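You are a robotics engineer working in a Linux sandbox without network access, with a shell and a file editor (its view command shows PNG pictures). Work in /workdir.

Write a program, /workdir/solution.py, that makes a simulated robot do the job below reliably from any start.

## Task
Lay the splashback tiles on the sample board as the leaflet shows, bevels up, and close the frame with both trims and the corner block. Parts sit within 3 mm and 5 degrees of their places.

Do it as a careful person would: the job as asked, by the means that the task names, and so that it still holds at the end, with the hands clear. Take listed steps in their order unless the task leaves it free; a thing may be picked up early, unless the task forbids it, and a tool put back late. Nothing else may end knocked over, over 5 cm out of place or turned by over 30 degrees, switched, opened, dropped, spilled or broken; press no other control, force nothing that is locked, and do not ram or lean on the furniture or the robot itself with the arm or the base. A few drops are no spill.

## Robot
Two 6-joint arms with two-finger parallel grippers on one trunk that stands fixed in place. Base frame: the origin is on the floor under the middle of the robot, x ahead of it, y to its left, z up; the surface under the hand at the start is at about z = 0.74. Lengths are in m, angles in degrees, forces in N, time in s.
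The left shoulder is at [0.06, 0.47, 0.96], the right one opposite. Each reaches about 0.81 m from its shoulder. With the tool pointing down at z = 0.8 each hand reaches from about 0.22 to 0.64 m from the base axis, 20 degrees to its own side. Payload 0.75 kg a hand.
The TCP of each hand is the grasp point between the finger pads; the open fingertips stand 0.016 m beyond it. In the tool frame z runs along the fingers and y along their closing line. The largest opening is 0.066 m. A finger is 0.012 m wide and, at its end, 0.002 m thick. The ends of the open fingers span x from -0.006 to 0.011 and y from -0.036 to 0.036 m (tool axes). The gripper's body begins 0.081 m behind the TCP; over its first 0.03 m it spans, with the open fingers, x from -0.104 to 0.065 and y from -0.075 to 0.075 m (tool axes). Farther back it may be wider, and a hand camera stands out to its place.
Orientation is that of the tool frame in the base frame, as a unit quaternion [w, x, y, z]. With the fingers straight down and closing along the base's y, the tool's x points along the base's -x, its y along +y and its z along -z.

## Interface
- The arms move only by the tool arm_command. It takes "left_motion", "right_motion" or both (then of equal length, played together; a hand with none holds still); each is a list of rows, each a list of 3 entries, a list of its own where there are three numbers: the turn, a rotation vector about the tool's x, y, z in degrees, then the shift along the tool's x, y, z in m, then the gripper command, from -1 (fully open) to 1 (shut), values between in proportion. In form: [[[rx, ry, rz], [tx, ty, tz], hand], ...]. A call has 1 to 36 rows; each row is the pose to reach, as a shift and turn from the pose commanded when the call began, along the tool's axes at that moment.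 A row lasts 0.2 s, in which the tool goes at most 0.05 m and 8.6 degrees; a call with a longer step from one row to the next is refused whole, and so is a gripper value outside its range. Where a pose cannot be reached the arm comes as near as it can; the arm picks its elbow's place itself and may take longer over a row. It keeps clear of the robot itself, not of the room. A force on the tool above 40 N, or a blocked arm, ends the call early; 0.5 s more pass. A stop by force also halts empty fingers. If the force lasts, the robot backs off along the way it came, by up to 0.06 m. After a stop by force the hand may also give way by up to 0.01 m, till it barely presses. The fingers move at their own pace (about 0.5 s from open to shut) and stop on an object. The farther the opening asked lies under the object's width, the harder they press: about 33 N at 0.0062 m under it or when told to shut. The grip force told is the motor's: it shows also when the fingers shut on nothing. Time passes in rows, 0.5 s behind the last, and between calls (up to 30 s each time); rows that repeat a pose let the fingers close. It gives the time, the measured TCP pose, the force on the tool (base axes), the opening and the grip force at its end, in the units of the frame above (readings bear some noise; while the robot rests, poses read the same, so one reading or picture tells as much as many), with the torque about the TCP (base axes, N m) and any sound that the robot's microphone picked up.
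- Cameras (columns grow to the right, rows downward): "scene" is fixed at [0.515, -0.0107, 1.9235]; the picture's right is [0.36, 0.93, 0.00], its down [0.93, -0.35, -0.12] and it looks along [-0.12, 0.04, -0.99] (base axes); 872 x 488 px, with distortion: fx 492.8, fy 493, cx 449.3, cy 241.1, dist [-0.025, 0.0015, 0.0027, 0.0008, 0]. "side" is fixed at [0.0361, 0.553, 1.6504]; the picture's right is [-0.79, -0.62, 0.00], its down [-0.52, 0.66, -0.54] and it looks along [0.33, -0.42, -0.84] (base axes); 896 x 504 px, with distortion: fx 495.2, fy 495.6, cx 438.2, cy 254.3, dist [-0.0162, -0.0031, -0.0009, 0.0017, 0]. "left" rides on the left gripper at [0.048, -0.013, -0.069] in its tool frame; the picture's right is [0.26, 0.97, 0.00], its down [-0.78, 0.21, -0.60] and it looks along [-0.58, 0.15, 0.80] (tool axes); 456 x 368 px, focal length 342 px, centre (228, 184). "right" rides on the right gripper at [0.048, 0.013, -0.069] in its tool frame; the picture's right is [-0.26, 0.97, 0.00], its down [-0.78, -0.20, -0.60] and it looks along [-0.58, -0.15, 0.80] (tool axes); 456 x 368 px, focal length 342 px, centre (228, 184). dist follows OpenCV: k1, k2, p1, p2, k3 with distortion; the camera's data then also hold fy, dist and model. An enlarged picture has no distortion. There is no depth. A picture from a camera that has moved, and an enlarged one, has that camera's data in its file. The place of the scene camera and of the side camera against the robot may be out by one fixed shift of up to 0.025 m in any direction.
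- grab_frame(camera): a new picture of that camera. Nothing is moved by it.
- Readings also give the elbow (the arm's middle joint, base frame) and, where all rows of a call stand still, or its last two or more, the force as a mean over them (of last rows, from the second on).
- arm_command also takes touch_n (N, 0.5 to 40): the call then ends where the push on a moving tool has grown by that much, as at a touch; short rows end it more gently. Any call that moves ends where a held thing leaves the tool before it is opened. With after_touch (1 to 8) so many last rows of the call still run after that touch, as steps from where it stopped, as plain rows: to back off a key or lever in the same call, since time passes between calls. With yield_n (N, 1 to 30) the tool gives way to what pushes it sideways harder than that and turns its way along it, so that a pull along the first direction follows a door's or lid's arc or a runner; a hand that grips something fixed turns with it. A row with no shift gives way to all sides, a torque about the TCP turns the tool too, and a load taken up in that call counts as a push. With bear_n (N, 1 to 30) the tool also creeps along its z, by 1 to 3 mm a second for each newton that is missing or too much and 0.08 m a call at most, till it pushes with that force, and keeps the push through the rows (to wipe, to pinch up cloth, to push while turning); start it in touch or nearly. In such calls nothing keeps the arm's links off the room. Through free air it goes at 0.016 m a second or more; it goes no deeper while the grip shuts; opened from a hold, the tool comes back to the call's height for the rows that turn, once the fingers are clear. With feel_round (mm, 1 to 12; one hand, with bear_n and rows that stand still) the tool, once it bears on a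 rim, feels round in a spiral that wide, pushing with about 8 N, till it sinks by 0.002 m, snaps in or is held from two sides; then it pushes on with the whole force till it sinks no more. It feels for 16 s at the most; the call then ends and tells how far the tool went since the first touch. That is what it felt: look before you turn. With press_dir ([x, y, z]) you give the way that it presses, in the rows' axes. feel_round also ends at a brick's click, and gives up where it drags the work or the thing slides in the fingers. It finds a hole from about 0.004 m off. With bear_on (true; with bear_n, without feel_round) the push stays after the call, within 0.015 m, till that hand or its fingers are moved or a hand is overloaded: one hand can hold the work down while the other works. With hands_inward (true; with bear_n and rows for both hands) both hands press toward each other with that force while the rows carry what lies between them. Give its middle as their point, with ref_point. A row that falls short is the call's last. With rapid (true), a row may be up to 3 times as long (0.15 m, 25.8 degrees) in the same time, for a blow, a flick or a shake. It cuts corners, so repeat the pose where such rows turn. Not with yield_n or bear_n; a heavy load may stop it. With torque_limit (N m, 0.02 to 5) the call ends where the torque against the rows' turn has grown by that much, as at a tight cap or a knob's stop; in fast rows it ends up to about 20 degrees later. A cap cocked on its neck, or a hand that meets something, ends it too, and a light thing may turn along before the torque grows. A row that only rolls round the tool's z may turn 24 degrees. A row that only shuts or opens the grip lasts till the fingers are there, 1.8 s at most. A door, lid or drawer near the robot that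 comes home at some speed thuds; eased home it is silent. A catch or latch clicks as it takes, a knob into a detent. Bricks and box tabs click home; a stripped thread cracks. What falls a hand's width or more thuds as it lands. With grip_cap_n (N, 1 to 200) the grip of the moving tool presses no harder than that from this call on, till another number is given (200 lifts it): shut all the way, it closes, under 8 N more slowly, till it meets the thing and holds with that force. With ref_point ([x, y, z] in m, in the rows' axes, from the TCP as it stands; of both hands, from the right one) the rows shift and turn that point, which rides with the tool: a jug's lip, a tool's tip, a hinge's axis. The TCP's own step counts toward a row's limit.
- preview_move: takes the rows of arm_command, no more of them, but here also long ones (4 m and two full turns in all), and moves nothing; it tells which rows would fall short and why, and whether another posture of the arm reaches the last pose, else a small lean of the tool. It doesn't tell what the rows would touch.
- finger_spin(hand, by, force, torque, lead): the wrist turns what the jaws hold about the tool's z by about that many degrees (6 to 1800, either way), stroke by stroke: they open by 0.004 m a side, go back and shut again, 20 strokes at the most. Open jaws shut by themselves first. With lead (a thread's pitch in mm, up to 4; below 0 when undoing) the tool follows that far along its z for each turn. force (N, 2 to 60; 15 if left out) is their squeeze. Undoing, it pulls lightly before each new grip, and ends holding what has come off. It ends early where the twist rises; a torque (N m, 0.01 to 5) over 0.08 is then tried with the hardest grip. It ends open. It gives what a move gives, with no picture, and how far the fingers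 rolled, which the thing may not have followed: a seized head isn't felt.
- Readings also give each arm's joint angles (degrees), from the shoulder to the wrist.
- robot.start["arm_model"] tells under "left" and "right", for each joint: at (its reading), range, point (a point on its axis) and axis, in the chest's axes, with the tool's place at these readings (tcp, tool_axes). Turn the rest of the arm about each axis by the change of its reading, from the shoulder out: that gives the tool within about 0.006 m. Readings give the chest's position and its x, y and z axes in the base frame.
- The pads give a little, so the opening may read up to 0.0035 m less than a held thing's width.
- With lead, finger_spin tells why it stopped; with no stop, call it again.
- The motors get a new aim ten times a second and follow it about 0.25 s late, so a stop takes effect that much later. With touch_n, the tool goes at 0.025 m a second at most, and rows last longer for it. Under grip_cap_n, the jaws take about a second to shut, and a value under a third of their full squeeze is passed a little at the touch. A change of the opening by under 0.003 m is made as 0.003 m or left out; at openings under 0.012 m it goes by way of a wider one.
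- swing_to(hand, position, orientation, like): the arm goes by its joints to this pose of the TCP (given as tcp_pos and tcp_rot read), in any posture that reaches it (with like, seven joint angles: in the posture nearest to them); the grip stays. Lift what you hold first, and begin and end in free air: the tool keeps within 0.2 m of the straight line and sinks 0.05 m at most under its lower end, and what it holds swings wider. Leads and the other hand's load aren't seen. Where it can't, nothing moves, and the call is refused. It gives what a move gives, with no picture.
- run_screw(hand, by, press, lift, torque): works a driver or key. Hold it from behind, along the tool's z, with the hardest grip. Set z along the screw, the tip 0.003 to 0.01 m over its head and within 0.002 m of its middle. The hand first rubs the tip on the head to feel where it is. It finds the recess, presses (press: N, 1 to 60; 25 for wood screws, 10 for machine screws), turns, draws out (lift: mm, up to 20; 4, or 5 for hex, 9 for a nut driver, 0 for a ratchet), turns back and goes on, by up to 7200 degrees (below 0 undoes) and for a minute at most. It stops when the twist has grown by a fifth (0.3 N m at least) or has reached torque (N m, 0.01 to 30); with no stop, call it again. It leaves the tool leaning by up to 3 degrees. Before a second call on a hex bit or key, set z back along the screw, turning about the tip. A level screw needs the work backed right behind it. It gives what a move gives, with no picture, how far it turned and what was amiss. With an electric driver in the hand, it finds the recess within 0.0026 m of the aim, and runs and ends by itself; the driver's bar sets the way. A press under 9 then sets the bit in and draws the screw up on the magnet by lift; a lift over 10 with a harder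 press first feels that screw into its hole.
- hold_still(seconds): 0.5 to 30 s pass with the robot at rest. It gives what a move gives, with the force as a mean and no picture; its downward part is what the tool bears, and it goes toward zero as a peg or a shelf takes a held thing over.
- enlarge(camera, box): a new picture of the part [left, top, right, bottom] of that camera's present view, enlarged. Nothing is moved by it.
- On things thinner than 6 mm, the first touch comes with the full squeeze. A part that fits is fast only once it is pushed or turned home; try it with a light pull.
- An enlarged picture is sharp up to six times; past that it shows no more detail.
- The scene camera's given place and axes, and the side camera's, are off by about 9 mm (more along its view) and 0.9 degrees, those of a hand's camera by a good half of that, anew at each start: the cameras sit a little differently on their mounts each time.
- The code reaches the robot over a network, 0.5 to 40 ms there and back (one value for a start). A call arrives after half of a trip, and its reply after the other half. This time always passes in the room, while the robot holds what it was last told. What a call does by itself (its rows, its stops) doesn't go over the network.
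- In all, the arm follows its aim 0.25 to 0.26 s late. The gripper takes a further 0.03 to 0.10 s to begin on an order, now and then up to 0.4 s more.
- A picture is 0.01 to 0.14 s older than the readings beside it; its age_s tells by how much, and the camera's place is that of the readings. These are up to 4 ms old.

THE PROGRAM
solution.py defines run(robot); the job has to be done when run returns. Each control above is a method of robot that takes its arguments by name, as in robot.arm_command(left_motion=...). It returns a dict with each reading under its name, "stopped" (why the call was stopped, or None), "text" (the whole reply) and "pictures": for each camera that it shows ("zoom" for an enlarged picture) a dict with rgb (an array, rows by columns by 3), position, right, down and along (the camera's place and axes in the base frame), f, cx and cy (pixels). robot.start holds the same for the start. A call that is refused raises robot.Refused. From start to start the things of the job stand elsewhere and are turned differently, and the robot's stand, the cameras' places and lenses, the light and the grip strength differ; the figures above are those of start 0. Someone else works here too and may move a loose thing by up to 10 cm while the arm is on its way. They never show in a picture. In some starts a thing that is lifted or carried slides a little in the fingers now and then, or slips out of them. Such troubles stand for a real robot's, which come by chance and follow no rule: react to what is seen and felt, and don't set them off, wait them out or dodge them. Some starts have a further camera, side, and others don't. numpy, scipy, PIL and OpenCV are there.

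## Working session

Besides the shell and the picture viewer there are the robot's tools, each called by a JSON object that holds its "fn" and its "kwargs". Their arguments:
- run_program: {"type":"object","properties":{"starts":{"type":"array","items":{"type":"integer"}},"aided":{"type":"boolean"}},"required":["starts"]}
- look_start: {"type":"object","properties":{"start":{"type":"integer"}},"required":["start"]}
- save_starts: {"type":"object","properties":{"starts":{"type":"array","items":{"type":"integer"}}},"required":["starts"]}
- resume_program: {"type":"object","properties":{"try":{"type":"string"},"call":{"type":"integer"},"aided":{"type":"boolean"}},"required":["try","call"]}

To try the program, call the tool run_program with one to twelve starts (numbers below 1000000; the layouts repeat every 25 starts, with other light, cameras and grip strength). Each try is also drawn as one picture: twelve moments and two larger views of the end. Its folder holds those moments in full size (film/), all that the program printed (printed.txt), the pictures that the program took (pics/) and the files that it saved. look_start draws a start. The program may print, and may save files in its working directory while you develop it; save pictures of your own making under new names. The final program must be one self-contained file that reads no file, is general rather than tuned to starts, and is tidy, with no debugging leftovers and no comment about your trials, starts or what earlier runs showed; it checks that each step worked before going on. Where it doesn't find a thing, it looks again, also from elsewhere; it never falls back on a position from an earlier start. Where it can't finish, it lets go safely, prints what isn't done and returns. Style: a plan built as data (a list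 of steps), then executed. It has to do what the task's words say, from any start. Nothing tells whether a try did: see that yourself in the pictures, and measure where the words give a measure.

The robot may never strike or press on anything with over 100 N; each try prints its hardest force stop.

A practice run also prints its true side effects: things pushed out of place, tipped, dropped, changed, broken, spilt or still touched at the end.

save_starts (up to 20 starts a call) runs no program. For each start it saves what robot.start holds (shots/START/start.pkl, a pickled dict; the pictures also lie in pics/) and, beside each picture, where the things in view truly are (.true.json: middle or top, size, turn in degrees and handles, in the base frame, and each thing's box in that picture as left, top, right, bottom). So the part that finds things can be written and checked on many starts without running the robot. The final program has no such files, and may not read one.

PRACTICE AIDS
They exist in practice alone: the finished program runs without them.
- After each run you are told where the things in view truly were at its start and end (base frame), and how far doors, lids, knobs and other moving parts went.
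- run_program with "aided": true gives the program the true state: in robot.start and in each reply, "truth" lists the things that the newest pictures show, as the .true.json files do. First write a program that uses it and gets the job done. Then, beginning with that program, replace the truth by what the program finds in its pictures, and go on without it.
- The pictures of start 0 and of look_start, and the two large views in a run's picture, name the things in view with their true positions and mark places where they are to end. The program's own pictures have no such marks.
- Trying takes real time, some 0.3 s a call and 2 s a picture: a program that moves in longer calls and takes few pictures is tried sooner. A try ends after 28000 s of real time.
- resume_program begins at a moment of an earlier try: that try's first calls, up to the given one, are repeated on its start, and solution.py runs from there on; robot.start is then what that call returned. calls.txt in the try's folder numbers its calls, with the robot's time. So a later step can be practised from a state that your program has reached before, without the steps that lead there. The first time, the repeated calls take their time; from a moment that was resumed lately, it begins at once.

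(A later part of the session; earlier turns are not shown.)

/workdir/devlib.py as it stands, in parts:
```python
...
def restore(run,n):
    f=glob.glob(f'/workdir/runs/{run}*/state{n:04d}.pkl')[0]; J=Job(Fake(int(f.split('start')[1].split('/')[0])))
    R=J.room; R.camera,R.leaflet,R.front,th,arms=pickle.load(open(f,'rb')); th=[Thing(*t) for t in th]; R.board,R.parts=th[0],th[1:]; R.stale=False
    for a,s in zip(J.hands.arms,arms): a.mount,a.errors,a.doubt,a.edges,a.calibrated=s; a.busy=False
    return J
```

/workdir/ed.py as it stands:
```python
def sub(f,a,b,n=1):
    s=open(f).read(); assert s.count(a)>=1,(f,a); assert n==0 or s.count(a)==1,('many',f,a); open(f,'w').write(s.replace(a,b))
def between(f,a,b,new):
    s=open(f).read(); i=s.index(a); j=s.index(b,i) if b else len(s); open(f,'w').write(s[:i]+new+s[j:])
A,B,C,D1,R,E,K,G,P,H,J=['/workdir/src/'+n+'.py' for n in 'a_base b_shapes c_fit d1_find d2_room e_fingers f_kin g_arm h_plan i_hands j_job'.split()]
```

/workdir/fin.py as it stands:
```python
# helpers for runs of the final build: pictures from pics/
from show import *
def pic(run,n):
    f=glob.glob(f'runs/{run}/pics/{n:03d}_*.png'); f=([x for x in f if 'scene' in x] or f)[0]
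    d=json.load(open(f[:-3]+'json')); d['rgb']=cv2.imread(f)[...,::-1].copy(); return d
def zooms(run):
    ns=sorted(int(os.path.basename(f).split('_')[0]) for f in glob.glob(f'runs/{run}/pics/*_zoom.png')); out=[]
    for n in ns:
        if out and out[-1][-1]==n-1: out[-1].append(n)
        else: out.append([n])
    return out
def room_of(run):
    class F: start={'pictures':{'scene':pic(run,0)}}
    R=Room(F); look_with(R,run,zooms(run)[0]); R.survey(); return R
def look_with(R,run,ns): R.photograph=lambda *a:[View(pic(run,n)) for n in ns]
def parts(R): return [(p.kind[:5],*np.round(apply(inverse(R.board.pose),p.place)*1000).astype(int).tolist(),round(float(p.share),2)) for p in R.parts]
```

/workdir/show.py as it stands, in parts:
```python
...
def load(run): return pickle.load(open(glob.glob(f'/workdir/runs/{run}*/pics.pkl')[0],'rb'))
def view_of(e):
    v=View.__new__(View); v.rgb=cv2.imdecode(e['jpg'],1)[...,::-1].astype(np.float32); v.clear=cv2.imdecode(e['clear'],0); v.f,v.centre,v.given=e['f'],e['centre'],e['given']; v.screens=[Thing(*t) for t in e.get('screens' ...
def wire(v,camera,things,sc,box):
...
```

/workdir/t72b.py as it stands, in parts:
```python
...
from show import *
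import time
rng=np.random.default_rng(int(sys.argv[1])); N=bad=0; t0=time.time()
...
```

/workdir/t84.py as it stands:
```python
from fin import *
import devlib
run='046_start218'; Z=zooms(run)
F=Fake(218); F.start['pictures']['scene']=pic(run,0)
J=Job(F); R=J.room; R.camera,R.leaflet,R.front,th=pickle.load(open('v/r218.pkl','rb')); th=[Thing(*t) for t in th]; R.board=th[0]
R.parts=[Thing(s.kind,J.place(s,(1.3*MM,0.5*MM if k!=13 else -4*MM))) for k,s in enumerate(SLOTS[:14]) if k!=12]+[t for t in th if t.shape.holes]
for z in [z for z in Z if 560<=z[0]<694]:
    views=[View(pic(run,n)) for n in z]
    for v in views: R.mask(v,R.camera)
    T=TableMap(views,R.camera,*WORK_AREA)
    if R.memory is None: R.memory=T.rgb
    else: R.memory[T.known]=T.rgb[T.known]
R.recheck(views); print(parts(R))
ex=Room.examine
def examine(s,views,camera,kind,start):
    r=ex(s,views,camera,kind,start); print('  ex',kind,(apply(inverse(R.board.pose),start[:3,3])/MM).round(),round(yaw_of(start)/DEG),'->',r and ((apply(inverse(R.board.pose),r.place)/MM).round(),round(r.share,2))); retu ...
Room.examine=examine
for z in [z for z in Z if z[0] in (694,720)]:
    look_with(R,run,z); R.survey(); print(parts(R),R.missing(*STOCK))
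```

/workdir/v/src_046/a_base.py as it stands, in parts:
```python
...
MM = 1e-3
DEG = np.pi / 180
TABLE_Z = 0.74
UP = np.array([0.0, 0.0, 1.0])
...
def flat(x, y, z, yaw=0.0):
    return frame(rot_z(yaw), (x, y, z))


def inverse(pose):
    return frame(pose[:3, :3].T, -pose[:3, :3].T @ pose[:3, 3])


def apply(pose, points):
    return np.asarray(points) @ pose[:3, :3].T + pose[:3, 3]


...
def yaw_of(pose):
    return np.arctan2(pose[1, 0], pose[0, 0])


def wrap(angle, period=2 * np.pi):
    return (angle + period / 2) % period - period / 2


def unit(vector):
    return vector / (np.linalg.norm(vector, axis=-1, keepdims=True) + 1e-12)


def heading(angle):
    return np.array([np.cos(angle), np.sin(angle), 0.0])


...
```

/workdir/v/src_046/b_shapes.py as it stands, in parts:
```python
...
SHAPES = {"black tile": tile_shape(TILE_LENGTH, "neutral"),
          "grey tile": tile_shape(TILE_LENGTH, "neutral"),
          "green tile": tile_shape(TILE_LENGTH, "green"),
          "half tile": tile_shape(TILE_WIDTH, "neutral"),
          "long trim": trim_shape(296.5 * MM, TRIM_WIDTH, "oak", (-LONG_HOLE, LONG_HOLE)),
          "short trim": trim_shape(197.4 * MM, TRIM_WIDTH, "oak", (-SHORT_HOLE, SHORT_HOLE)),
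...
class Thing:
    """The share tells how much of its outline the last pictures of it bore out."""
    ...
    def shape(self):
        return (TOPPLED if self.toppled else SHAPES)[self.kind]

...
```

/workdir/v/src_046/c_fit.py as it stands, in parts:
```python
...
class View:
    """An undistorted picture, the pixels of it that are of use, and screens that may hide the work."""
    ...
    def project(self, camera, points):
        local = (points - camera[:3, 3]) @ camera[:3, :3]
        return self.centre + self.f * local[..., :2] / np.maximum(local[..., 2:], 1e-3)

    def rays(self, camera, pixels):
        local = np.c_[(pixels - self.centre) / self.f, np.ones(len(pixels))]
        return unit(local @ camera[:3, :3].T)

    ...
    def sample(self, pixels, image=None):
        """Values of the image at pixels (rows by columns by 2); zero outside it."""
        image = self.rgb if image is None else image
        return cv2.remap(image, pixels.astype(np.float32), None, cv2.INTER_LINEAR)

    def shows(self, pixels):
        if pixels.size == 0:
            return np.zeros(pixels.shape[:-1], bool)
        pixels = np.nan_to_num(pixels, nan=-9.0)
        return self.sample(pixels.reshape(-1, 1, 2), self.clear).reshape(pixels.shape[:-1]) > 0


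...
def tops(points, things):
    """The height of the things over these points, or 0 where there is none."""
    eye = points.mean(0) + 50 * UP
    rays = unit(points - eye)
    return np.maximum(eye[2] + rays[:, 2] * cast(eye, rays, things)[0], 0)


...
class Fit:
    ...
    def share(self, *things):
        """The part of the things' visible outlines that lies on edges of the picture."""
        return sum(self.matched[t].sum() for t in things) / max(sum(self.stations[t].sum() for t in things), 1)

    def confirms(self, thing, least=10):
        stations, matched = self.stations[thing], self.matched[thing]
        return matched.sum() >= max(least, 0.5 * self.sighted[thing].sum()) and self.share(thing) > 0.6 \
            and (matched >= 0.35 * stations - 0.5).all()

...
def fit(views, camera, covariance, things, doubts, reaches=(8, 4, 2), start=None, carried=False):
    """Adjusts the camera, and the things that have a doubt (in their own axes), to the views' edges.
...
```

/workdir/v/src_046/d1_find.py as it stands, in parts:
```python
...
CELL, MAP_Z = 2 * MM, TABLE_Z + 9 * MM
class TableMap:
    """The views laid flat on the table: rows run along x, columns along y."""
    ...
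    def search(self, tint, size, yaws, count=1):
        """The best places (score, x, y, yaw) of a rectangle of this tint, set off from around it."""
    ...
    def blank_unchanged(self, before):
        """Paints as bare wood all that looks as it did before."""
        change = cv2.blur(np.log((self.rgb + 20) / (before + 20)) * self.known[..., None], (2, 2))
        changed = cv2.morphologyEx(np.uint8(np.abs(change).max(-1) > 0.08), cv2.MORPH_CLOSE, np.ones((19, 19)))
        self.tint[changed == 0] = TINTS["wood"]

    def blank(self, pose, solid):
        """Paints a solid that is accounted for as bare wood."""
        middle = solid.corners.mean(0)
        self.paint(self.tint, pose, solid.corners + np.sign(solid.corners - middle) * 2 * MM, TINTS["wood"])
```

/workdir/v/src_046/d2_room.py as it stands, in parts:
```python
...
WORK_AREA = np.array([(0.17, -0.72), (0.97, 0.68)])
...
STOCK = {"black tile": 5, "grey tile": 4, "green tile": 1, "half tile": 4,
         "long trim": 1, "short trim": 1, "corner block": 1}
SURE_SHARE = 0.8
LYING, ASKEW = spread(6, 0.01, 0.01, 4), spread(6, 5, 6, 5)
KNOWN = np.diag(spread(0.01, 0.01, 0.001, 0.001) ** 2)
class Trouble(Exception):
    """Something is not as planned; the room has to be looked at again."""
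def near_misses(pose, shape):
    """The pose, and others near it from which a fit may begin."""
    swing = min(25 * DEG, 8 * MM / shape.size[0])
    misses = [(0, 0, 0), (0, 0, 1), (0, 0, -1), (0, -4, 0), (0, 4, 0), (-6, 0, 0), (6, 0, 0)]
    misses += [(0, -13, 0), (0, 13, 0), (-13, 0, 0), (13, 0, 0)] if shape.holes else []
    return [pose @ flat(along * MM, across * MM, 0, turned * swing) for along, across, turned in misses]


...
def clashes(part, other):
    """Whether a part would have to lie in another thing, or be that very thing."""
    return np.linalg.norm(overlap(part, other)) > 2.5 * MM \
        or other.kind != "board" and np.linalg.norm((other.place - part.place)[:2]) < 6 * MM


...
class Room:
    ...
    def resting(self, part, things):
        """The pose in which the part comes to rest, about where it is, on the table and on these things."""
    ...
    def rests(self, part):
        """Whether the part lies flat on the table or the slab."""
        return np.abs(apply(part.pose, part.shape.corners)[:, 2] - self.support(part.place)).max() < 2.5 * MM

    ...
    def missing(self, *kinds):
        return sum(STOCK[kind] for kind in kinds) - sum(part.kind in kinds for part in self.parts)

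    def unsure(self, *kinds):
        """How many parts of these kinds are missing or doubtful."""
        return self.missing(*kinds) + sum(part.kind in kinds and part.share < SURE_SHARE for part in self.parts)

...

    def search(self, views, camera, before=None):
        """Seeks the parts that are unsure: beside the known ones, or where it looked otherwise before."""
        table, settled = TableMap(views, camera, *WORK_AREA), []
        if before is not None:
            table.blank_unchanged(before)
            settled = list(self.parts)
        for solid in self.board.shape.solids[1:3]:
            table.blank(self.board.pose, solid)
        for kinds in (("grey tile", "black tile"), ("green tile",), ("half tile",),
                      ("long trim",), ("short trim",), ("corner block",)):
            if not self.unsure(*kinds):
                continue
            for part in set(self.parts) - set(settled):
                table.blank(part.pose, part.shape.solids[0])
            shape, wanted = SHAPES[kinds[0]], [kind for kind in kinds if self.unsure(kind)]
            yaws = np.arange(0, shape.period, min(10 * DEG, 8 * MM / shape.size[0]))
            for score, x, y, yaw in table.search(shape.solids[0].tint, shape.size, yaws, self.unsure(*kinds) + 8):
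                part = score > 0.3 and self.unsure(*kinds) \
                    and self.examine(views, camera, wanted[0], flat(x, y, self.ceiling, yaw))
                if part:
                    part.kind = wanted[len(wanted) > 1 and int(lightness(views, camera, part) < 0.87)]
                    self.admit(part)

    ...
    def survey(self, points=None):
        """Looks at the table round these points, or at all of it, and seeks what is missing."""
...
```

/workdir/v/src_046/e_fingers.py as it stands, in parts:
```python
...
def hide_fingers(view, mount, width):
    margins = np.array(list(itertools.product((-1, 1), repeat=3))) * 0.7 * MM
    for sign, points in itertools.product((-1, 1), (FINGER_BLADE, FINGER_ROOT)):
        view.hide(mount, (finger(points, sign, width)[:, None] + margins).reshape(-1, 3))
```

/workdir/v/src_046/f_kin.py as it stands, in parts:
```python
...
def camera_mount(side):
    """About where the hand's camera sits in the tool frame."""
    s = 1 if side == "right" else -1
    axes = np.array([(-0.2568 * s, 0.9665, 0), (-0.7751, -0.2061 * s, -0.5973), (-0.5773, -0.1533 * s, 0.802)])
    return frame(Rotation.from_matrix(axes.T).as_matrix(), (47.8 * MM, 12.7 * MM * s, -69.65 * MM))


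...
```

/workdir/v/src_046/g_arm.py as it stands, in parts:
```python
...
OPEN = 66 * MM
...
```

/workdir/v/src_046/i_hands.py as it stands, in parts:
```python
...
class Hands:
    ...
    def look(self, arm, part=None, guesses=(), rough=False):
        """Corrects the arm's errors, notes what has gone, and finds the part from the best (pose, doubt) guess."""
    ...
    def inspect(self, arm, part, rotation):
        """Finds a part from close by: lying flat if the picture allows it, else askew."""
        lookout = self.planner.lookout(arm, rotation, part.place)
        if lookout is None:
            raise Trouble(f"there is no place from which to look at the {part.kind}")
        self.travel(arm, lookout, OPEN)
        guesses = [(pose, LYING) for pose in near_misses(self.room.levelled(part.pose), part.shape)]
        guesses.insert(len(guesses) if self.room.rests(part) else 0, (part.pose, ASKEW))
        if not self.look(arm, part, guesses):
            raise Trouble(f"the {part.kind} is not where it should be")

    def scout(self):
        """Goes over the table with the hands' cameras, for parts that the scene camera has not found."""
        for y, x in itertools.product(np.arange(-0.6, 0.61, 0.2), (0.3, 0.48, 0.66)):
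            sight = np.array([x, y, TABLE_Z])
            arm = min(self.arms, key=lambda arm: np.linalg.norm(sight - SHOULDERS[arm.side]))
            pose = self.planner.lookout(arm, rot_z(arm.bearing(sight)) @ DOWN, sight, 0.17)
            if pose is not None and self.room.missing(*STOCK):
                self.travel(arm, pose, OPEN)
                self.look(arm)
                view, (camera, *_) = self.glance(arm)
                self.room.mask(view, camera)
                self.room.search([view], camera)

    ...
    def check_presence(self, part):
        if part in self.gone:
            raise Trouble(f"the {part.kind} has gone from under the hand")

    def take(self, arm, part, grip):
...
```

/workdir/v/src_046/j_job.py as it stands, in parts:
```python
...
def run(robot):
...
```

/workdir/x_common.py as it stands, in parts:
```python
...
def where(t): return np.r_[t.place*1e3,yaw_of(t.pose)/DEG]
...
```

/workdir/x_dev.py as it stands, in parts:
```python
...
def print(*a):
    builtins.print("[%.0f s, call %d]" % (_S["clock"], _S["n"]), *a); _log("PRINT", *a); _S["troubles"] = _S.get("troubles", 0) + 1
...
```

```bash
cd /workdir && sed '/^ex=Room.examine/,$d' t84.py > t85.py && cat >> t85.py <<'EOF'
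views=[View(pic(run,n)) for n in range(694,706)]
start=R.board.pose@flat(-0.153,-0.147,0.039,88*DEG); shape=SHAPES['grey tile']
views = [v for v in views if v.shows(v.project(R.camera, apply(start, shape.corners))).any()]
others = [t for t in R.things if np.linalg.norm(t.place - start[:3, 3]) < 0.25 or t is R.board]
B=lambda p:np.r_[(inverse(R.board.pose)@p)[:3,3]/MM,Rotation.from_matrix((inverse(R.board.pose)@p)[:3,:3]).as_euler('xyz')/DEG].round(1)
for pose in near_misses(start, shape):
    part = Thing('grey tile', pose)
    for reaches in ((6, 3), (3, 2)):
        part.pose = R.resting(part, others); a=B(part.pose)
        found = fit(views, R.camera, KNOWN, others + [part], {part: LYING if R.rests(part) else ASKEW}, reaches)
    bare=fit(views, R.camera, KNOWN, others, {}, (2,))
    print(a,B(part.pose),found.share(part),found.matched[part],found.stations[part],found.sighted[part],found.confirms(part),'afloat',np.abs(apply(part.pose - R.resting(part, others), part.shape.corners)[:, 2]).max()/MM,[o.kind for o in others if clashes(part,o)],[(t.kind[:5],(bare.matched[t]-found.matched[t]).sum()) for t in others if (bare.matched[t]-found.matched[t]).sum()])
EOF
python3 t85.py | tail -7 | cut -c1-330
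```

```text
[-155.2 -150.3   21.1    0.    -0.    87. ] [-155.4 -150.7   21.5    0.5    1.4   87. ] 0.8113207547169812 [160.  12.] [164.  48.] [170.  78.] False afloat 1.8818811229421073 [] [('board', np.float64(2.0)), ('grey ', np.float64(-1.0)), ('green', np.float64(6.0)), ('black', np.float64(-4.0)), ('grey ', np.float64(6.0))]
[-154.8 -144.6   21.1    0.     0.    86.8] [-154.9 -145.3   20.4   -0.7    0.4   87.1] 0.7314814814814815 [148.  10.] [154.  62.] [162.  78.] False afloat 1.381921597498262 [] [('board', np.float64(2.0)), ('black', np.float64(10.0)), ('green', np.float64(12.0)), ('grey ', np.float64(10.0))]
[-155.2 -150.2   21.1    0.     0.    86.8] [-155.4 -150.7   21.5    0.4    1.3   87. ] 0.8113207547169812 [160.  12.] [164.  48.] [170.  78.] False afloat 1.762541975504435 [] [('board', np.float64(2.0)), ('grey ', np.float64(-1.0)), ('green', np.float64(6.0)), ('black', np.float64(-4.0)), ('grey ', np.float64(6.0))]
[-149.7 -148.9   21.1    0.     0.    85.6] [-150.3 -150.4   20.6   -0.6    1.2   86.7] 0.12994350282485875 [ 2. 21.] [128.  49.] [166.  78.] False afloat 1.7982467628271286 [] [('board', np.float64(1.0)), ('green', np.float64(14.0)), ('black', np.float64(4.0)), ('grey ', np.float64(6.0))]
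[-155.2 -150.4   21.1    0.    -0.    87. ] [-155.4 -150.7   21.5    0.5    1.3   87. ] 0.8113207547169812 [160.  12.] [164.  48.] [170.  78.] False afloat 1.7511334573024682 [] [('board', np.float64(2.0)), ('grey ', np.float64(-1.0)), ('green', np.float64(6.0)), ('black', np.float64(-3.0)), ('grey ', np.float64(6.0))]
[-155.3 -150.    21.1    0.     0.    86.7] [-155.4 -150.7   21.5    0.4    1.4   87. ] 0.8113207547169812 [160.  12.] [164.  48.] [170.  78.] False afloat 1.7918949053523436 [] [('board', np.float64(2.0)), ('grey ', np.float64(-1.0)), ('green', np.float64(6.0)), ('black', np.float64(-4.0)), ('grey ', np.float64(6.0))]
[-154.6 -144.6   21.1    0.     0.    87.1] [-154.8 -145.3   20.4   -0.7    0.4   87.1] 0.7314814814814815 [148.  10.] [154.  62.] [162.  78.] False afloat 1.3604154915841216 [] [('board', np.float64(2.0)), ('black', np.float64(10.0)), ('green', np.float64(12.0)), ('grey ', np.float64(10.0))]
```

```bash
cd /workdir && sed '/^ex=Room.examine/,$d' t84.py > t86.py && cat >> t86.py <<'EOF'
ims=[]
for n in (709,712):
    v=View(pic(run,n)); hide_fingers(v,camera_mount('right'),OPEN); k=len(R.parts); R.search([v],v.given); new=R.parts[k:]
    for p in new:
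        f=fit([v],v.given,KNOWN,[p],{},(2,)); print(n,p.kind,p.place,p.share,f.sighted[p],f.stations[p],f.matched[p])
    ims.append(wire(v,v.given,new or [R.board],1)); del R.parts[k:]
cv2.imwrite('v/a.jpg',np.hstack(ims))
EOF
python3 t86.py | tail -3 | cut -c1-200
```

```text
[('black', -24, -49, 12, 1.0), ('black', -24, -149, 12, 1.0), ('black', -24, -247, 12, 1.0), ('half ', -74, -24, 12, 1.0), ('grey ', -74, -99, 12, 1.0), ('grey ', -74, -198, 12, 1.0), ('half ', -74, -Traceback (most recent call last):
  File "/workdir/t86.py", line 19, in <module>
    ims.append(wire(v,v.given,new or [R.board],1)); del R.parts[k:]
               ~~~~^^^^^^^^^^^^^^^^^^^^^^^^^^^^^^
TypeError: wire() missing 1 required positional argument: 'box'
```

View /workdir/v/a.jpg

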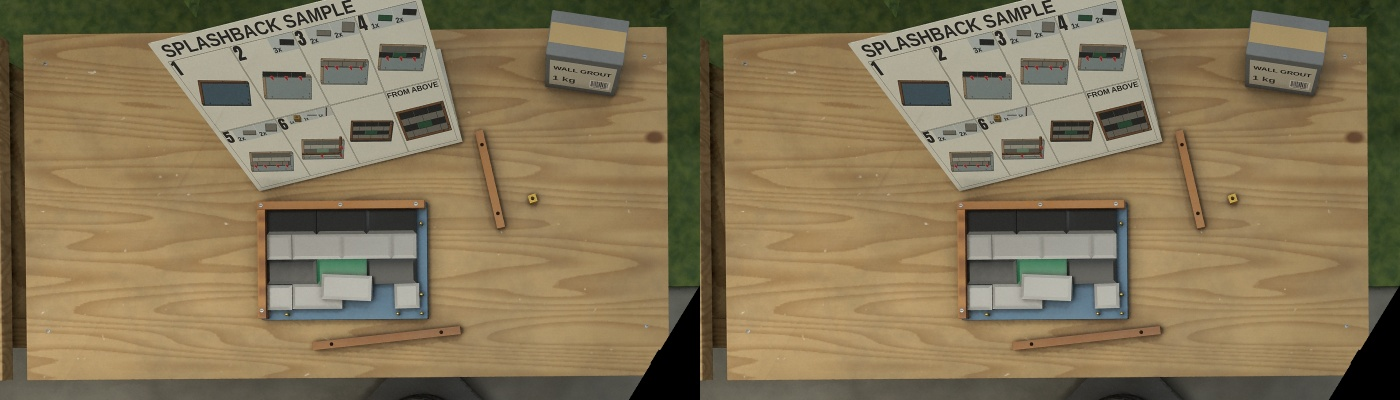

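```bash
cd /workdir && sed -i 's/new or \[R.board\],1)/new or [R.board],1,(0,0,456,368))/' t86.py && python3 t86.py | tail -n +2 | cut -c1-200; python3 -c "
import cv2; a=cv2.imread('v/a.jpg'); print(a.shape)"
```

```text
712 grey tile [ 0.4  -0.7   0.74] 0.6461538461538462 [47. 18.] [47. 18.] [29. 13.]
(368, 912, 3)
```

View /workdir/v/a.jpg

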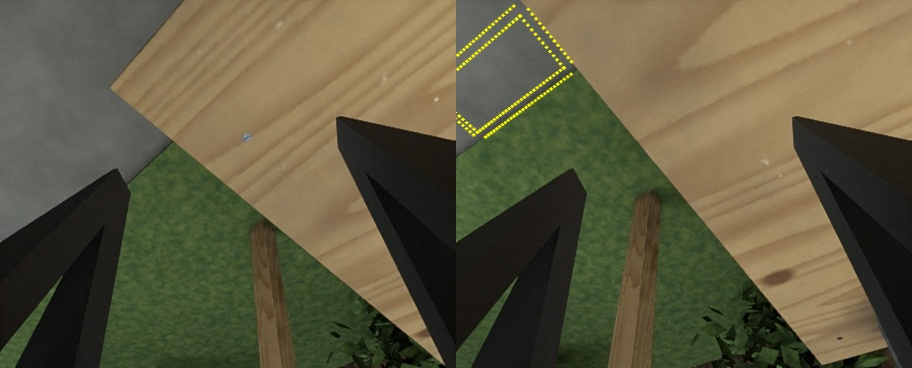

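```bash
cd /workdir && cat > /tmp/e.py <<'EOF'
from ed import *
sub(R,'''    misses = [(0, 0, 0), (0, 0, 1), (0, 0, -1), (0, -4, 0), (0, 4, 0), (-6, 0, 0), (6, 0, 0)]
    misses += [(0, -13, 0), (0, 13, 0), (-13, 0, 0), (13, 0, 0)] if shape.holes else []
''','''    misses = [(0, 0, 0), (0, 0, 1), (0, 0, -1), (0, -4, 0), (0, 4, 0), (-6, 0, 0), (6, 0, 0), (-13, 0, 0), (13, 0, 0)]
    misses += [(0, -13, 0), (0, 13, 0)] if shape.holes else [(0, -9, 0), (0, 9, 0), (-20, 0, 0), (20, 0, 0)]
''')
sub(R,'''    def search(self, views, camera, before=None):
        """Seeks the parts that are unsure: beside the known ones, or where it looked otherwise before."""
''','''    def forget(self, part):
        self.parts.remove(part)
        self.lost.append(part)

    def search(self, views, camera, before=None, least=0.0):
        """Seeks the parts that are unsure: beside the known ones, or where it looked otherwise before."""
''')
sub(R,'''                part = score > 0.3 and self.unsure(*kinds) \\
                    and self.examine(views, camera, wanted[0], flat(x, y, self.ceiling, yaw))
                if part:
''','''                ray = camera[:3, 3] - (x, y, MAP_Z)
                top = max(tops(np.array([(x, y, MAP_Z)]), self.things)[0], TABLE_Z) + shape.size[2]
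                start = flat(*(x, y) + ray[:2] * (top - MAP_Z) / ray[2], self.ceiling, yaw)
                part = score > 0.3 and self.unsure(*kinds) and self.examine(views, camera, wanted[0], start)
                if part and part.share > least:
''')
sub(H,'''        if not self.look(arm, part, guesses):
            raise Trouble(f"the {part.kind} is not where it should be")
''','''        if not self.look(arm, part, guesses):
            self.room.forget(part)
            raise Trouble(f"the {part.kind} is not where it should be")
''')
sub(H,'''                self.room.search([view], camera)''','''                self.room.search([view], camera, least=SURE_SHARE)''')
sub(H,'''        if part in self.gone:
''','''        if part in self.gone:
            self.room.forget(part)
''')
EOF
python3 /tmp/e.py; awk 'length>120' src/*.py; python3 t84.py | cut -c1-420 | grep -v -e '-> None'; python3 t86.py | tail -n +2 | cut -c1-100
```

```text
[('black', -24, -49, 12, 1.0), ('black', -24, -149, 12, 1.0), ('black', -24, -247, 12, 1.0), ('half ', -74, -24, 12, 1.0), ('grey ', -74, -99, 12, 1.0), ('grey ', -74, -198, 12, 1.0), ('half ', -74, -271, 12, 1.0), ('black', -123, -49, 12, 1.0), ('green', -123, -148, 12, 1.0), ('black', -123, -247, 12, 1.0), ('half ', -173, -24, 12, 1.0), ('grey ', -172, -99, 12, 1.0), ('half ', -172, -276, 12, 0.98), ('long ', -256,
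  ex grey tile [-156. -154.   39.] 88 -> (array([-156., -160.,   21.]), np.float64(0.97))
  ex grey tile [-156. -160.   21.] 88 -> (array([-156., -160.,   21.]), np.float64(0.97))
[('black', -24, -49, 12, 1.0), ('black', -24, -149, 12, 1.0), ('black', -24, -247, 12, 0.98), ('half ', -74, -24, 12, 1.0), ('grey ', -74, -99, 12, 1.0), ('grey ', -74, -198, 12, 1.0), ('half ', -74, -271, 12, 1.0), ('black', -123, -49, 12, 1.0), ('green', -123, -148, 12, 1.0), ('black', -123, -247, 12, 1.0), ('half ', -173, -24, 12, 0.98), ('grey ', -172, -99, 12, 0.99), ('half ', -172, -276, 12, 0.99), ('long ', -2
  ex grey tile [-156. -160.   21.] 88 -> (array([-156., -160.,   21.]), np.float64(0.97))
[('black', -24, -49, 12, 1.0), ('black', -24, -149, 12, 1.0), ('black', -24, -247, 12, 0.98), ('half ', -74, -24, 12, 1.0), ('grey ', -74, -99, 12, 1.0), ('grey ', -74, -198, 12, 1.0), ('half ', -74, -271, 12, 1.0), ('black', -123, -49, 12, 1.0), ('green', -123, -148, 12, 1.0), ('black', -123, -247, 12, 1.0), ('half ', -173, -24, 12, 0.98), ('grey ', -172, -99, 12, 0.99), ('half ', -172, -276, 12, 0.98), ('long ', -2
712 grey tile [ 0.4  -0.7   0.74] 0.6461538461538462 [47. 18.] [47. 18.] [29. 13.]
```

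```bash
cd /workdir && cat > t87.py <<'EOF'
# paint a dropped tile into recorded full surveys and seek it
from show import *
import time
seed=int(sys.argv[1]); rng=np.random.default_rng(seed); N=bad=0; t0=time.time(); LIM=float(sys.argv[2])
def paint(v,cam,t,colour):
    s=t.shape.solids[0]; px=v.project(cam,apply(t.pose,t.shape.corners)); lo=np.maximum(px.min(0)-40,0).astype(int); hi=np.minimum(px.max(0)+40,v.clear.shape[::-1]).astype(int)
    if (hi-lo).min()<2: return
    sh=np.zeros(v.clear.shape,np.float32); foot=apply(t.pose,t.shape.corners*1.03)+SUN*MM; cv2.fillConvexPoly(sh,np.int32(v.project(cam,foot)),1); v.rgb*=1-0.35*cv2.GaussianBlur(sh,(0,0),4)[...,None]
    xs,ys=np.meshgrid(np.arange(lo[0]*2,hi[0]*2)/2-0.25,np.arange(lo[1]*2,hi[1]*2)/2-0.25); rays=v.rays(cam,np.c_[xs.ravel(),ys.ravel()])@t.pose[:3,:3]; o=(cam[:3,3]-t.place)@t.pose[:3,:3]
    rate=rays@s.normals.T; at=(s.offsets-s.normals@o)/rate; en=np.where(rate<0,at,-np.inf); hit=en.max(1)<np.where(rate>=0,at,np.inf).min(1); n=s.normals[en.argmax(1)]@t.pose[:3,:3].T
    shade=(0.35+0.65*np.maximum(n@LIGHT,0))/(0.35+0.65*LIGHT[2])
    im=np.float32(np.c_[shade[:,None]*colour*hit[:,None],hit]).reshape(*xs.shape,4); im=cv2.GaussianBlur(cv2.resize(im,None,fx=.5,fy=.5,interpolation=cv2.INTER_AREA),(0,0),0.6)
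    sl=np.s_[lo[1]:hi[1],lo[0]:hi[0]]; v.rgb[sl]=v.rgb[sl]*(1-im[...,3:])+im[...,:3]+rng.normal(0,1.5,im[...,:3].shape)*im[...,3:]
caches=sorted(glob.glob('v/sv_03*.pkl')); 
while time.time()-t0<LIM:
    c=caches[rng.integers(len(caches))]; run=c[5:-4]; S=pickle.load(open(c,'rb'))
    if run.endswith('start188') or len(S)<4: continue
    for n in rng.choice(sorted(S)[1:],3):
        J=restore(run,n); R=J.room; views=[view_of(e) for e in S[n]]
        if R.missing(*STOCK): continue
        R.memory=TableMap(views,R.camera,*WORK_AREA).rgb; R.photograph=lambda *a:views
        kind=['black tile','grey tile','half tile','green tile'][rng.choice(4,p=[.3,.35,.25,.1])]; twin=rng.choice([p for p in R.parts if p.kind==kind])
        v=max(views,key=lambda v:v.shows(v.project(R.camera,apply(twin.pose,twin.shape.corners))).sum()); colour=np.median(v.sample(v.project(R.camera,apply(twin.pose,twin.shape.sole*(.5,.5,2.4)))[None])[0],0)*rng.uniform(0.95,1.08)
        for _ in range(20):
            t=Thing(kind,R.board.pose@flat(rng.uniform(-.23,0),rng.uniform(-.33,0.03),0.04,np.pi/2+rng.normal(0,rng.choice([0.05,0.5])))); t.pose=R.resting(t,R.things)
            if t.pose[2,2]>0.93 and not R.rests(t) and not any(clashes(t,o) for o in R.things): break
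        else: continue
        a=rng.uniform(0,7); LIGHT=unit(heading(a)*0.6+UP); SUN=-heading(a)*4
        for v in views: paint(v,R.camera,t,colour)
        old=list(R.parts); STOCK[kind]+=1; t1=time.time(); R.survey(); dt=time.time()-t1; N+=1
        d=min(np.linalg.norm(q.place-t.place) for q in R.parts if q.kind==kind)
        lost=[p.kind for p in old if min((np.linalg.norm(q.place-p.place) for q in R.parts if q.kind==p.kind),default=9)>2.5*MM]
        if d>3.5*MM or lost:
            bad+=1; print(run,n,kind,(apply(inverse(R.board.pose),t.place)/MM).round(),'yaw %.0f tilt %.0f'%(yaw_of(t.pose)/DEG,np.arccos(min(t.pose[2,2],1))/DEG),'d %.1f'%(d/MM),'missing',R.missing(*STOCK),'lost',lost,'t %.0f'%dt,flush=True)
            pickle.dump((run,n,kind,t.pose,views,R.memory),open(f'v/drop{seed}_{bad}.pkl','wb'))
        STOCK[kind]-=1
print(N,'dropped',bad,'bad')
EOF
sed -i 's/^import time/import time,sys/' t87.py; (python3 t87.py 0 420 > v/o0.txt 2>&1 & python3 t87.py 1 420 > v/o1.txt 2>&1; wait); cut -c1-200 v/o0.txt v/o1.txt
```

```text
035_start134 891 black tile [ -20. -112.   23.] yaw 70 tilt 4 d 38.7 missing 1 lost [] t 19
035_start134 545 black tile [ -93. -317.   14.] yaw 73 tilt 16 d 97.1 missing 2 lost ['half tile'] t 27
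030_start121 982 black tile [ -77. -263.   21.] yaw 125 tilt 0 d 56.2 missing 2 lost ['half tile'] t 27
032_start119 766 black tile [ -20. -254.   23.] yaw 118 tilt 3 d 14.5 missing 1 lost [] t 20
032_start119 418 black tile [ -48. -284.   22.] yaw 79 tilt 3 d 5.7 missing 0 lost [] t 12
035_start156 1042 grey tile [-145.   -8.   24.] yaw 89 tilt 4 d 95.7 missing 0 lost [] t 9
036_start179 626 black tile [-158. -124.   17.] yaw 92 tilt 13 d 82.9 missing 1 lost [] t 26
036_start179 799 black tile [ -63. -170.   21.] yaw 98 tilt 0 d 6.9 missing 0 lost [] t 3
036_start179 959 black tile [ -29. -187.   21.] yaw 88 tilt 0 d 41.1 missing 1 lost [] t 10
034_start126 188 green tile [-227. -276.   19.] yaw 87 tilt 13 d 370.2 missing 1 lost [] t 14
033_start123 718 grey tile [-180. -263.   23.] yaw 42 tilt 2 d 66.7 missing 1 lost ['half tile'] t 24
036_start197 904 green tile [-197. -237.   25.] yaw 87 tilt 8 d 116.9 missing 1 lost ['long trim'] t 22
033_start124 381 black tile [-124. -153.   17.] yaw 113 tilt 7 d 4.2 missing 0 lost [] t 20
033_start123 172 green tile [-156. -327.   18.] yaw 88 tilt 14 d 222.4 missing 1 lost [] t 16
033_start123 718 grey tile [-47. -68.  21.] yaw 95 tilt 0 d 6.0 missing 0 lost [] t 3
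033_start123 375 grey tile [ -61. -160.   21.] yaw 78 tilt 0 d 6.5 missing 0 lost [] t 3
034_start130 504 green tile [-124. -223.   21.] yaw 96 tilt 0 d 1.4 missing 0 lost ['black tile'] t 15
034_start130 504 black tile [-120. -199.   21.] yaw 90 tilt 0 d 49.0 missing 1 lost [] t 17
40 dropped 18 bad
034_start127 513 black tile [-133.  -32.   23.] yaw 107 tilt 2 d 23.7 missing 1 lost [] t 11
034_start127 846 half tile [ -29. -141.   23.] yaw 48 tilt 5 d 124.6 missing 1 lost [] t 7
033_start112 795 half tile [-166.  -20.   23.] yaw 129 tilt 5 d 14.7 missing 1 lost [] t 9
036_start186 664 black tile [  -1. -285.   24.] yaw 94 tilt 9 d 46.1 missing 0 lost [] t 13
035_start135 440 black tile [-199.  -36.   23.] yaw 74 tilt 15 d 3.9 missing 0 lost [] t 2
035_start135 232 grey tile [-171. -319.   20.] yaw 90 tilt 19 d 419.2 missing 1 lost [] t 14
032_start113 438 half tile [  -5. -127.   24.] yaw 88 tilt 7 d 124.8 missing 1 lost [] t 7
032_start113 438 grey tile [ -14. -249.   23.] yaw 89 tilt 6 d 79.8 missing 1 lost [] t 21
032_start117 476 black tile [ -44. -143.   21.] yaw 90 tilt 0 d 22.5 missing 1 lost [] t 11
032_start117 186 black tile [-139.   12.   25.] yaw 92 tilt 0 d 50.0 missing 0 lost [] t 16
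033_start129 915 black tile [ -83. -129.   21.] yaw 92 tilt 0 d 7.2 missing 0 lost [] t 4
036_start189 752 black tile [-142. -263.   22.] yaw 75 tilt 1 d 7.1 missing 0 lost [] t 7
033_start129 805 grey tile [-20. -20.  24.] yaw 60 tilt 4 d 95.8 missing 1 lost [] t 10
030_start118 169 black tile [-107.  -13.   22.] yaw 86 tilt 12 d 5.8 missing 0 lost [] t 20
030_start118 401 black tile [-151.   29.   21.] yaw 85 tilt 15 d 97.3 missing 1 lost [] t 15
035_start162 759 green tile [ -86. -245.   21.] yaw 85 tilt 0 d 103.9 missing 1 lost [] t 10
036_start189 639 half tile [-154.  -15.   23.] yaw 87 tilt 6 d 24.3 missing 1 lost [] t 17
033_start129 915 black tile [  -3. -182.   24.] yaw 47 tilt 5 d 42.0 missing 1 lost [] t 13
033_start129 915 black tile [-83. -65.  21.] yaw 120 tilt 0 d 44.6 missing 1 lost [] t 7
032_start119 848 half tile [ -58. -176.   21.] yaw 134 tilt 0 d 6.0 missing 0 lost [] t 4
035_start156 1042 black tile [-42. -43.  23.] yaw 77 tilt 2 d 22.5 missing 0 lost [] t 11
035_start156 872 grey tile [-35. -69.  23.] yaw 135 tilt 3 d 49.8 missing 1 lost [] t 14
036_start199 569 grey tile [ -73. -203.   21.] yaw 93 tilt 0 d 11.2 missing 0 lost [] t 7
54 dropped 23 bad
```

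```bash
cd /workdir && mkdir -p v/drops && mv v/drop[01]_*.pkl v/drops/ && cat > t88.py <<'EOF'
from show import *
import sys
ims=[]
for f in sorted(glob.glob('v/drops/*.pkl')):
    run,n,kind,pose,views,memory=pickle.load(open(f,'rb')); R=restore(run,n).room; t=Thing(kind,pose)
    r=R.examine(views,R.camera,kind,flat(*pose[:2,3],R.ceiling,yaw_of(pose)))
    T=TableMap(views,R.camera,*WORK_AREA); T.blank_unchanged(memory); sh=t.shape
    for solid in R.board.shape.solids[1:3]: T.blank(R.board.pose, solid)
    s,x,y,yaw=T.search(sh.solids[0].tint,sh.size,np.arange(0,sh.period,min(10*DEG,8*MM/sh.size[0])),1)[0]
    eye=R.camera[:3,3]; top=pose[2,3]+0.009; p=np.array([x,y,MAP_Z]); p+=(eye-p)*(top-MAP_Z)/(eye[2]-MAP_Z)
    print(f[12:-4],kind[:5],'from truth:',r and '%.1f %.2f'%(np.linalg.norm(r.place-t.place)/MM,r.share),'| proposal %.2f'%s,(apply(inverse(pose),p)[:2]/MM).round(),round(wrap(yaw-yaw_of(pose),sh.period)/DEG))
    v=max(views,key=lambda v:-np.linalg.norm(v.project(R.camera,t.place)-np.array(v.clear.shape[::-1])/2)); c=v.project(R.camera,t.place)
    if len(ims)<14: ims.append(cv2.getRectSubPix(np.uint8(np.clip(v.rgb[...,::-1],0,255)),(180,180),tuple(map(float,c))))
cv2.imwrite('v/a.jpg',np.vstack([np.hstack(ims[:7]),np.hstack(ims[7:14])]))
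EOF
python3 t88.py
```

```text
0_1 black from truth: 1.6 0.99 | proposal 0.77 [-6.  6.] 4
0_10 green from truth: None | proposal 0.96 [-1. -2.] 1
0_11 grey  from truth: 2.4 0.99 | proposal 0.44 [-8. 11.] 19
0_12 green from truth: None | proposal 0.73 [-0. -0.] 1
0_13 black from truth: None | proposal 0.00 [-489.  497.] 67
0_14 green from truth: None | proposal 0.98 [1. 3.] 0
0_15 grey  from truth: 0.2 1.00 | proposal 0.00 [-718.  384.] 85
0_16 grey  from truth: 0.2 1.00 | proposal 0.00 [-707.  169.] -78
0_17 green from truth: 1.4 0.90 | proposal 0.00 [-552.  323.] 84
0_18 black from truth: 5.4 0.85 | proposal 0.75 [-2. -1.] 3
0_2 black from truth: None | proposal 0.91 [ 4. -1.] -3
0_3 black from truth: None | proposal 0.70 [ 2. -0.] 1
0_4 black from truth: 5.7 0.88 | proposal 0.71 [11. 11.] -21
0_5 black from truth: 6.0 0.80 | proposal 0.00 [-605.  294.] -79
0_6 grey  from truth: 1.4 1.00 | proposal 0.00 [-846.  350.] -89
0_7 black from truth: None | proposal 0.90 [ 1. -2.] 1
0_8 black from truth: 6.9 1.00 | proposal 0.00 [-473.  430.] 82
0_9 black from truth: None | proposal 0.69 [ 6. -1.] 5
1_1 black from truth: 0.9 0.95 | proposal 0.57 [ 1. -7.] 41
1_10 black from truth: None | proposal 0.00 [-795.  288.] 88
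1_11 black from truth: 7.2 0.94 | proposal 0.00 [-572.  355.] 88
1_12 black from truth: 1.0 0.98 | proposal 0.00 [-669.   79.] -75
1_13 grey  from truth: 0.8 0.98 | proposal 0.58 [-24.   3.] 5
1_14 black from truth: 5.8 0.82 | proposal 0.00 [-824.  237.] -86
1_15 black from truth: None | proposal 0.71 [-2.  2.] 3
1_16 green from truth: None | proposal 0.98 [ 0. -0.] -2
1_17 half  from truth: 6.0 0.94 | proposal 0.73 [-9.  2.] -22
1_18 black from truth: 1.2 0.97 | proposal 0.64 [-19.  11.] 32
1_19 black from truth: 1.0 1.00 | proposal 0.70 [ 4. -6.] -4
1_2 half  from truth: 0.7 1.00 | proposal 0.73 [-4.  8.] -1
1_20 half  from truth: 1.1 1.00 | proposal 0.00 [-183.  735.] -44
1_21 black from truth: 0.8 0.98 | proposal 0.00 [-892.  265.] -77
1_22 grey  from truth: 1.4 0.97 | proposal 0.66 [8. 2.] -14
1_23 grey  from truth: None | proposal 0.00 [-587.  341.] 87
1_3 half  from truth: 1.1 0.98 | proposal 0.76 [-7.  5.] -1
1_4 black from truth: 2.7 0.99 | proposal 0.00 [-500.  477.] 86
1_5 black from truth: 3.9 0.98 | proposal 0.00 [-846.   95.] -74
1_6 grey  from truth: None | proposal 0.82 [2. 0.] -6
1_7 half  from truth: 1.0 1.00 | proposal 0.47 [-0. 30.] 2
1_8 grey  from truth: 0.5 1.00 | proposal 0.62 [ 1. 15.] 8
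1_9 black from truth: 3.8 1.00 | proposal 0.56 [-5.  9.] 3
```

View /workdir/v/a.jpg

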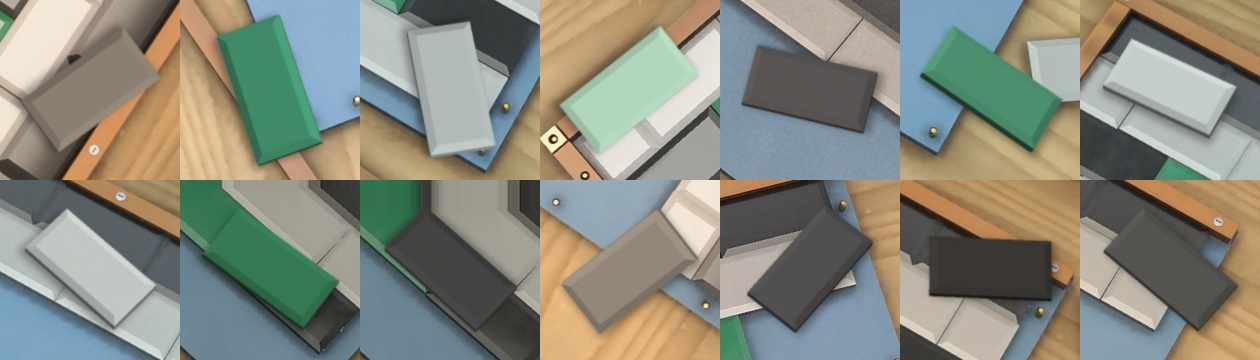

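```bash
cd /workdir; ls; md5sum solution.py; cat src/*.py | md5sum; cat v/src_046/*.py | md5sum; wc -l src/*.py; diff -r src v/src_046
```

```text
__pycache__
dev_board0.py
devlib.py
e1.py
e2.py
e3.py
e4.py
e5.py
e6.py
e7.py
ed.py
fin.py
lib0.py
mk.sh
mont.py
mont2.py
pics
runs
shots
show.py
simall.sh
simr.sh
sm.py
solution.py
src
start0
t1.py
t10.py
t11.py
t12.py
t13.py
t14.py
t15.py
t16.py
t17.py
t18.py
t19.py
t2.py
t20.py
t21.py
t22.py
t23.py
t24.py
t25.py
t26.py
t27.py
t28.py
t29.py
t3.py
t30.py
t31.py
t32.py
t33.py
t34.py
t35.py
t36.py
t37.py
t38.py
t39.py
t4.py
t40.py
t41.py
t42.py
t43.py
t44.py
t45.py
t46.py
t47.py
t48.py
t49.py
t5.py
t50.py
t51.py
t52.py
t53.py
t54.py
t55.py
t56.py
t57.py
t58.py
t58b.py
t59.py
t6.py
t60.py
t61.py
t62.py
t63.py
t64.py
t65.py
t66.py
t67.py
t68.py
t69.py
t7.py
t70.py
t71.py
t71b.py
t72.py
t72b.py
t73.py
t74.py
t75.py
t76.py
t77.py
t78.py
t79.py
t8.py
t80.py
t81.py
t82.py
t83.py
t84.py
t85.py
t86.py
t87.py
t88.py
t9.py
thr.py
tr.sh
v
x1.py
x2.py
x3.py
x4.py
x_body.py
x_common.py
x_dev.py
x_drop.py
x_drop2.py
x_drop3.py
x_exp.py
x_pins.py
340b84d3c2e4aed041a0d71056f5ef59  solution.py
51dc6127fe74fbf554f1ef8044c9b42b  -
340b84d3c2e4aed041a0d71056f5ef59  -
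   105 src/a_base.py
   163 src/b_shapes.py
   249 src/c_fit.py
    80 src/d1_find.py
   351 src/d2_room.py
    73 src/e_fingers.py
    50 src/f_kin.py
   187 src/g_arm.py
   375 src/h_plan.py
   348 src/i_hands.py
   266 src/j_job.py
  2247 total
diff -r src/d2_room.py v/src_046/d2_room.py
22,23c22,23
<     misses = [(0, 0, 0), (0, 0, 1), (0, 0, -1), (0, -4, 0), (0, 4, 0), (-6, 0, 0), (6, 0, 0), (-13, 0, 0), (13, 0, 0)]
<     misses += [(0, -13, 0), (0, 13, 0)] if shape.holes else [(0, -9, 0), (0, 9, 0), (-20, 0, 0), (20, 0, 0)]
---
>     misses = [(0, 0, 0), (0, 0, 1), (0, 0, -1), (0, -4, 0), (0, 4, 0), (-6, 0, 0), (6, 0, 0)]
>     misses += [(0, -13, 0), (0, 13, 0), (-13, 0, 0), (13, 0, 0)] if shape.holes else []
257,261c257
<     def forget(self, part):
<         self.parts.remove(part)
<         self.lost.append(part)
< 
<     def search(self, views, camera, before=None, least=0.0):
---
>     def search(self, views, camera, before=None):
278,282c274,276
<                 ray = camera[:3, 3] - (x, y, MAP_Z)
<                 top = max(tops(np.array([(x, y, MAP_Z)]), self.things)[0], TABLE_Z) + shape.size[2]
<                 start = flat(*(x, y) + ray[:2] * (top - MAP_Z) / ray[2], self.ceiling, yaw)
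<                 part = score > 0.3 and self.unsure(*kinds) and self.examine(views, camera, wanted[0], start)
<                 if part and part.share > least:
---
>                 part = score > 0.3 and self.unsure(*kinds) \
>                     and self.examine(views, camera, wanted[0], flat(x, y, self.ceiling, yaw))
>                 if part:
diff -r src/i_hands.py v/src_046/i_hands.py
127d126
<             self.room.forget(part)
141c140
<                 self.room.search([view], camera, least=SURE_SHARE)
---
>                 self.room.search([view], camera)
175d173
<             self.room.forget(part)
```

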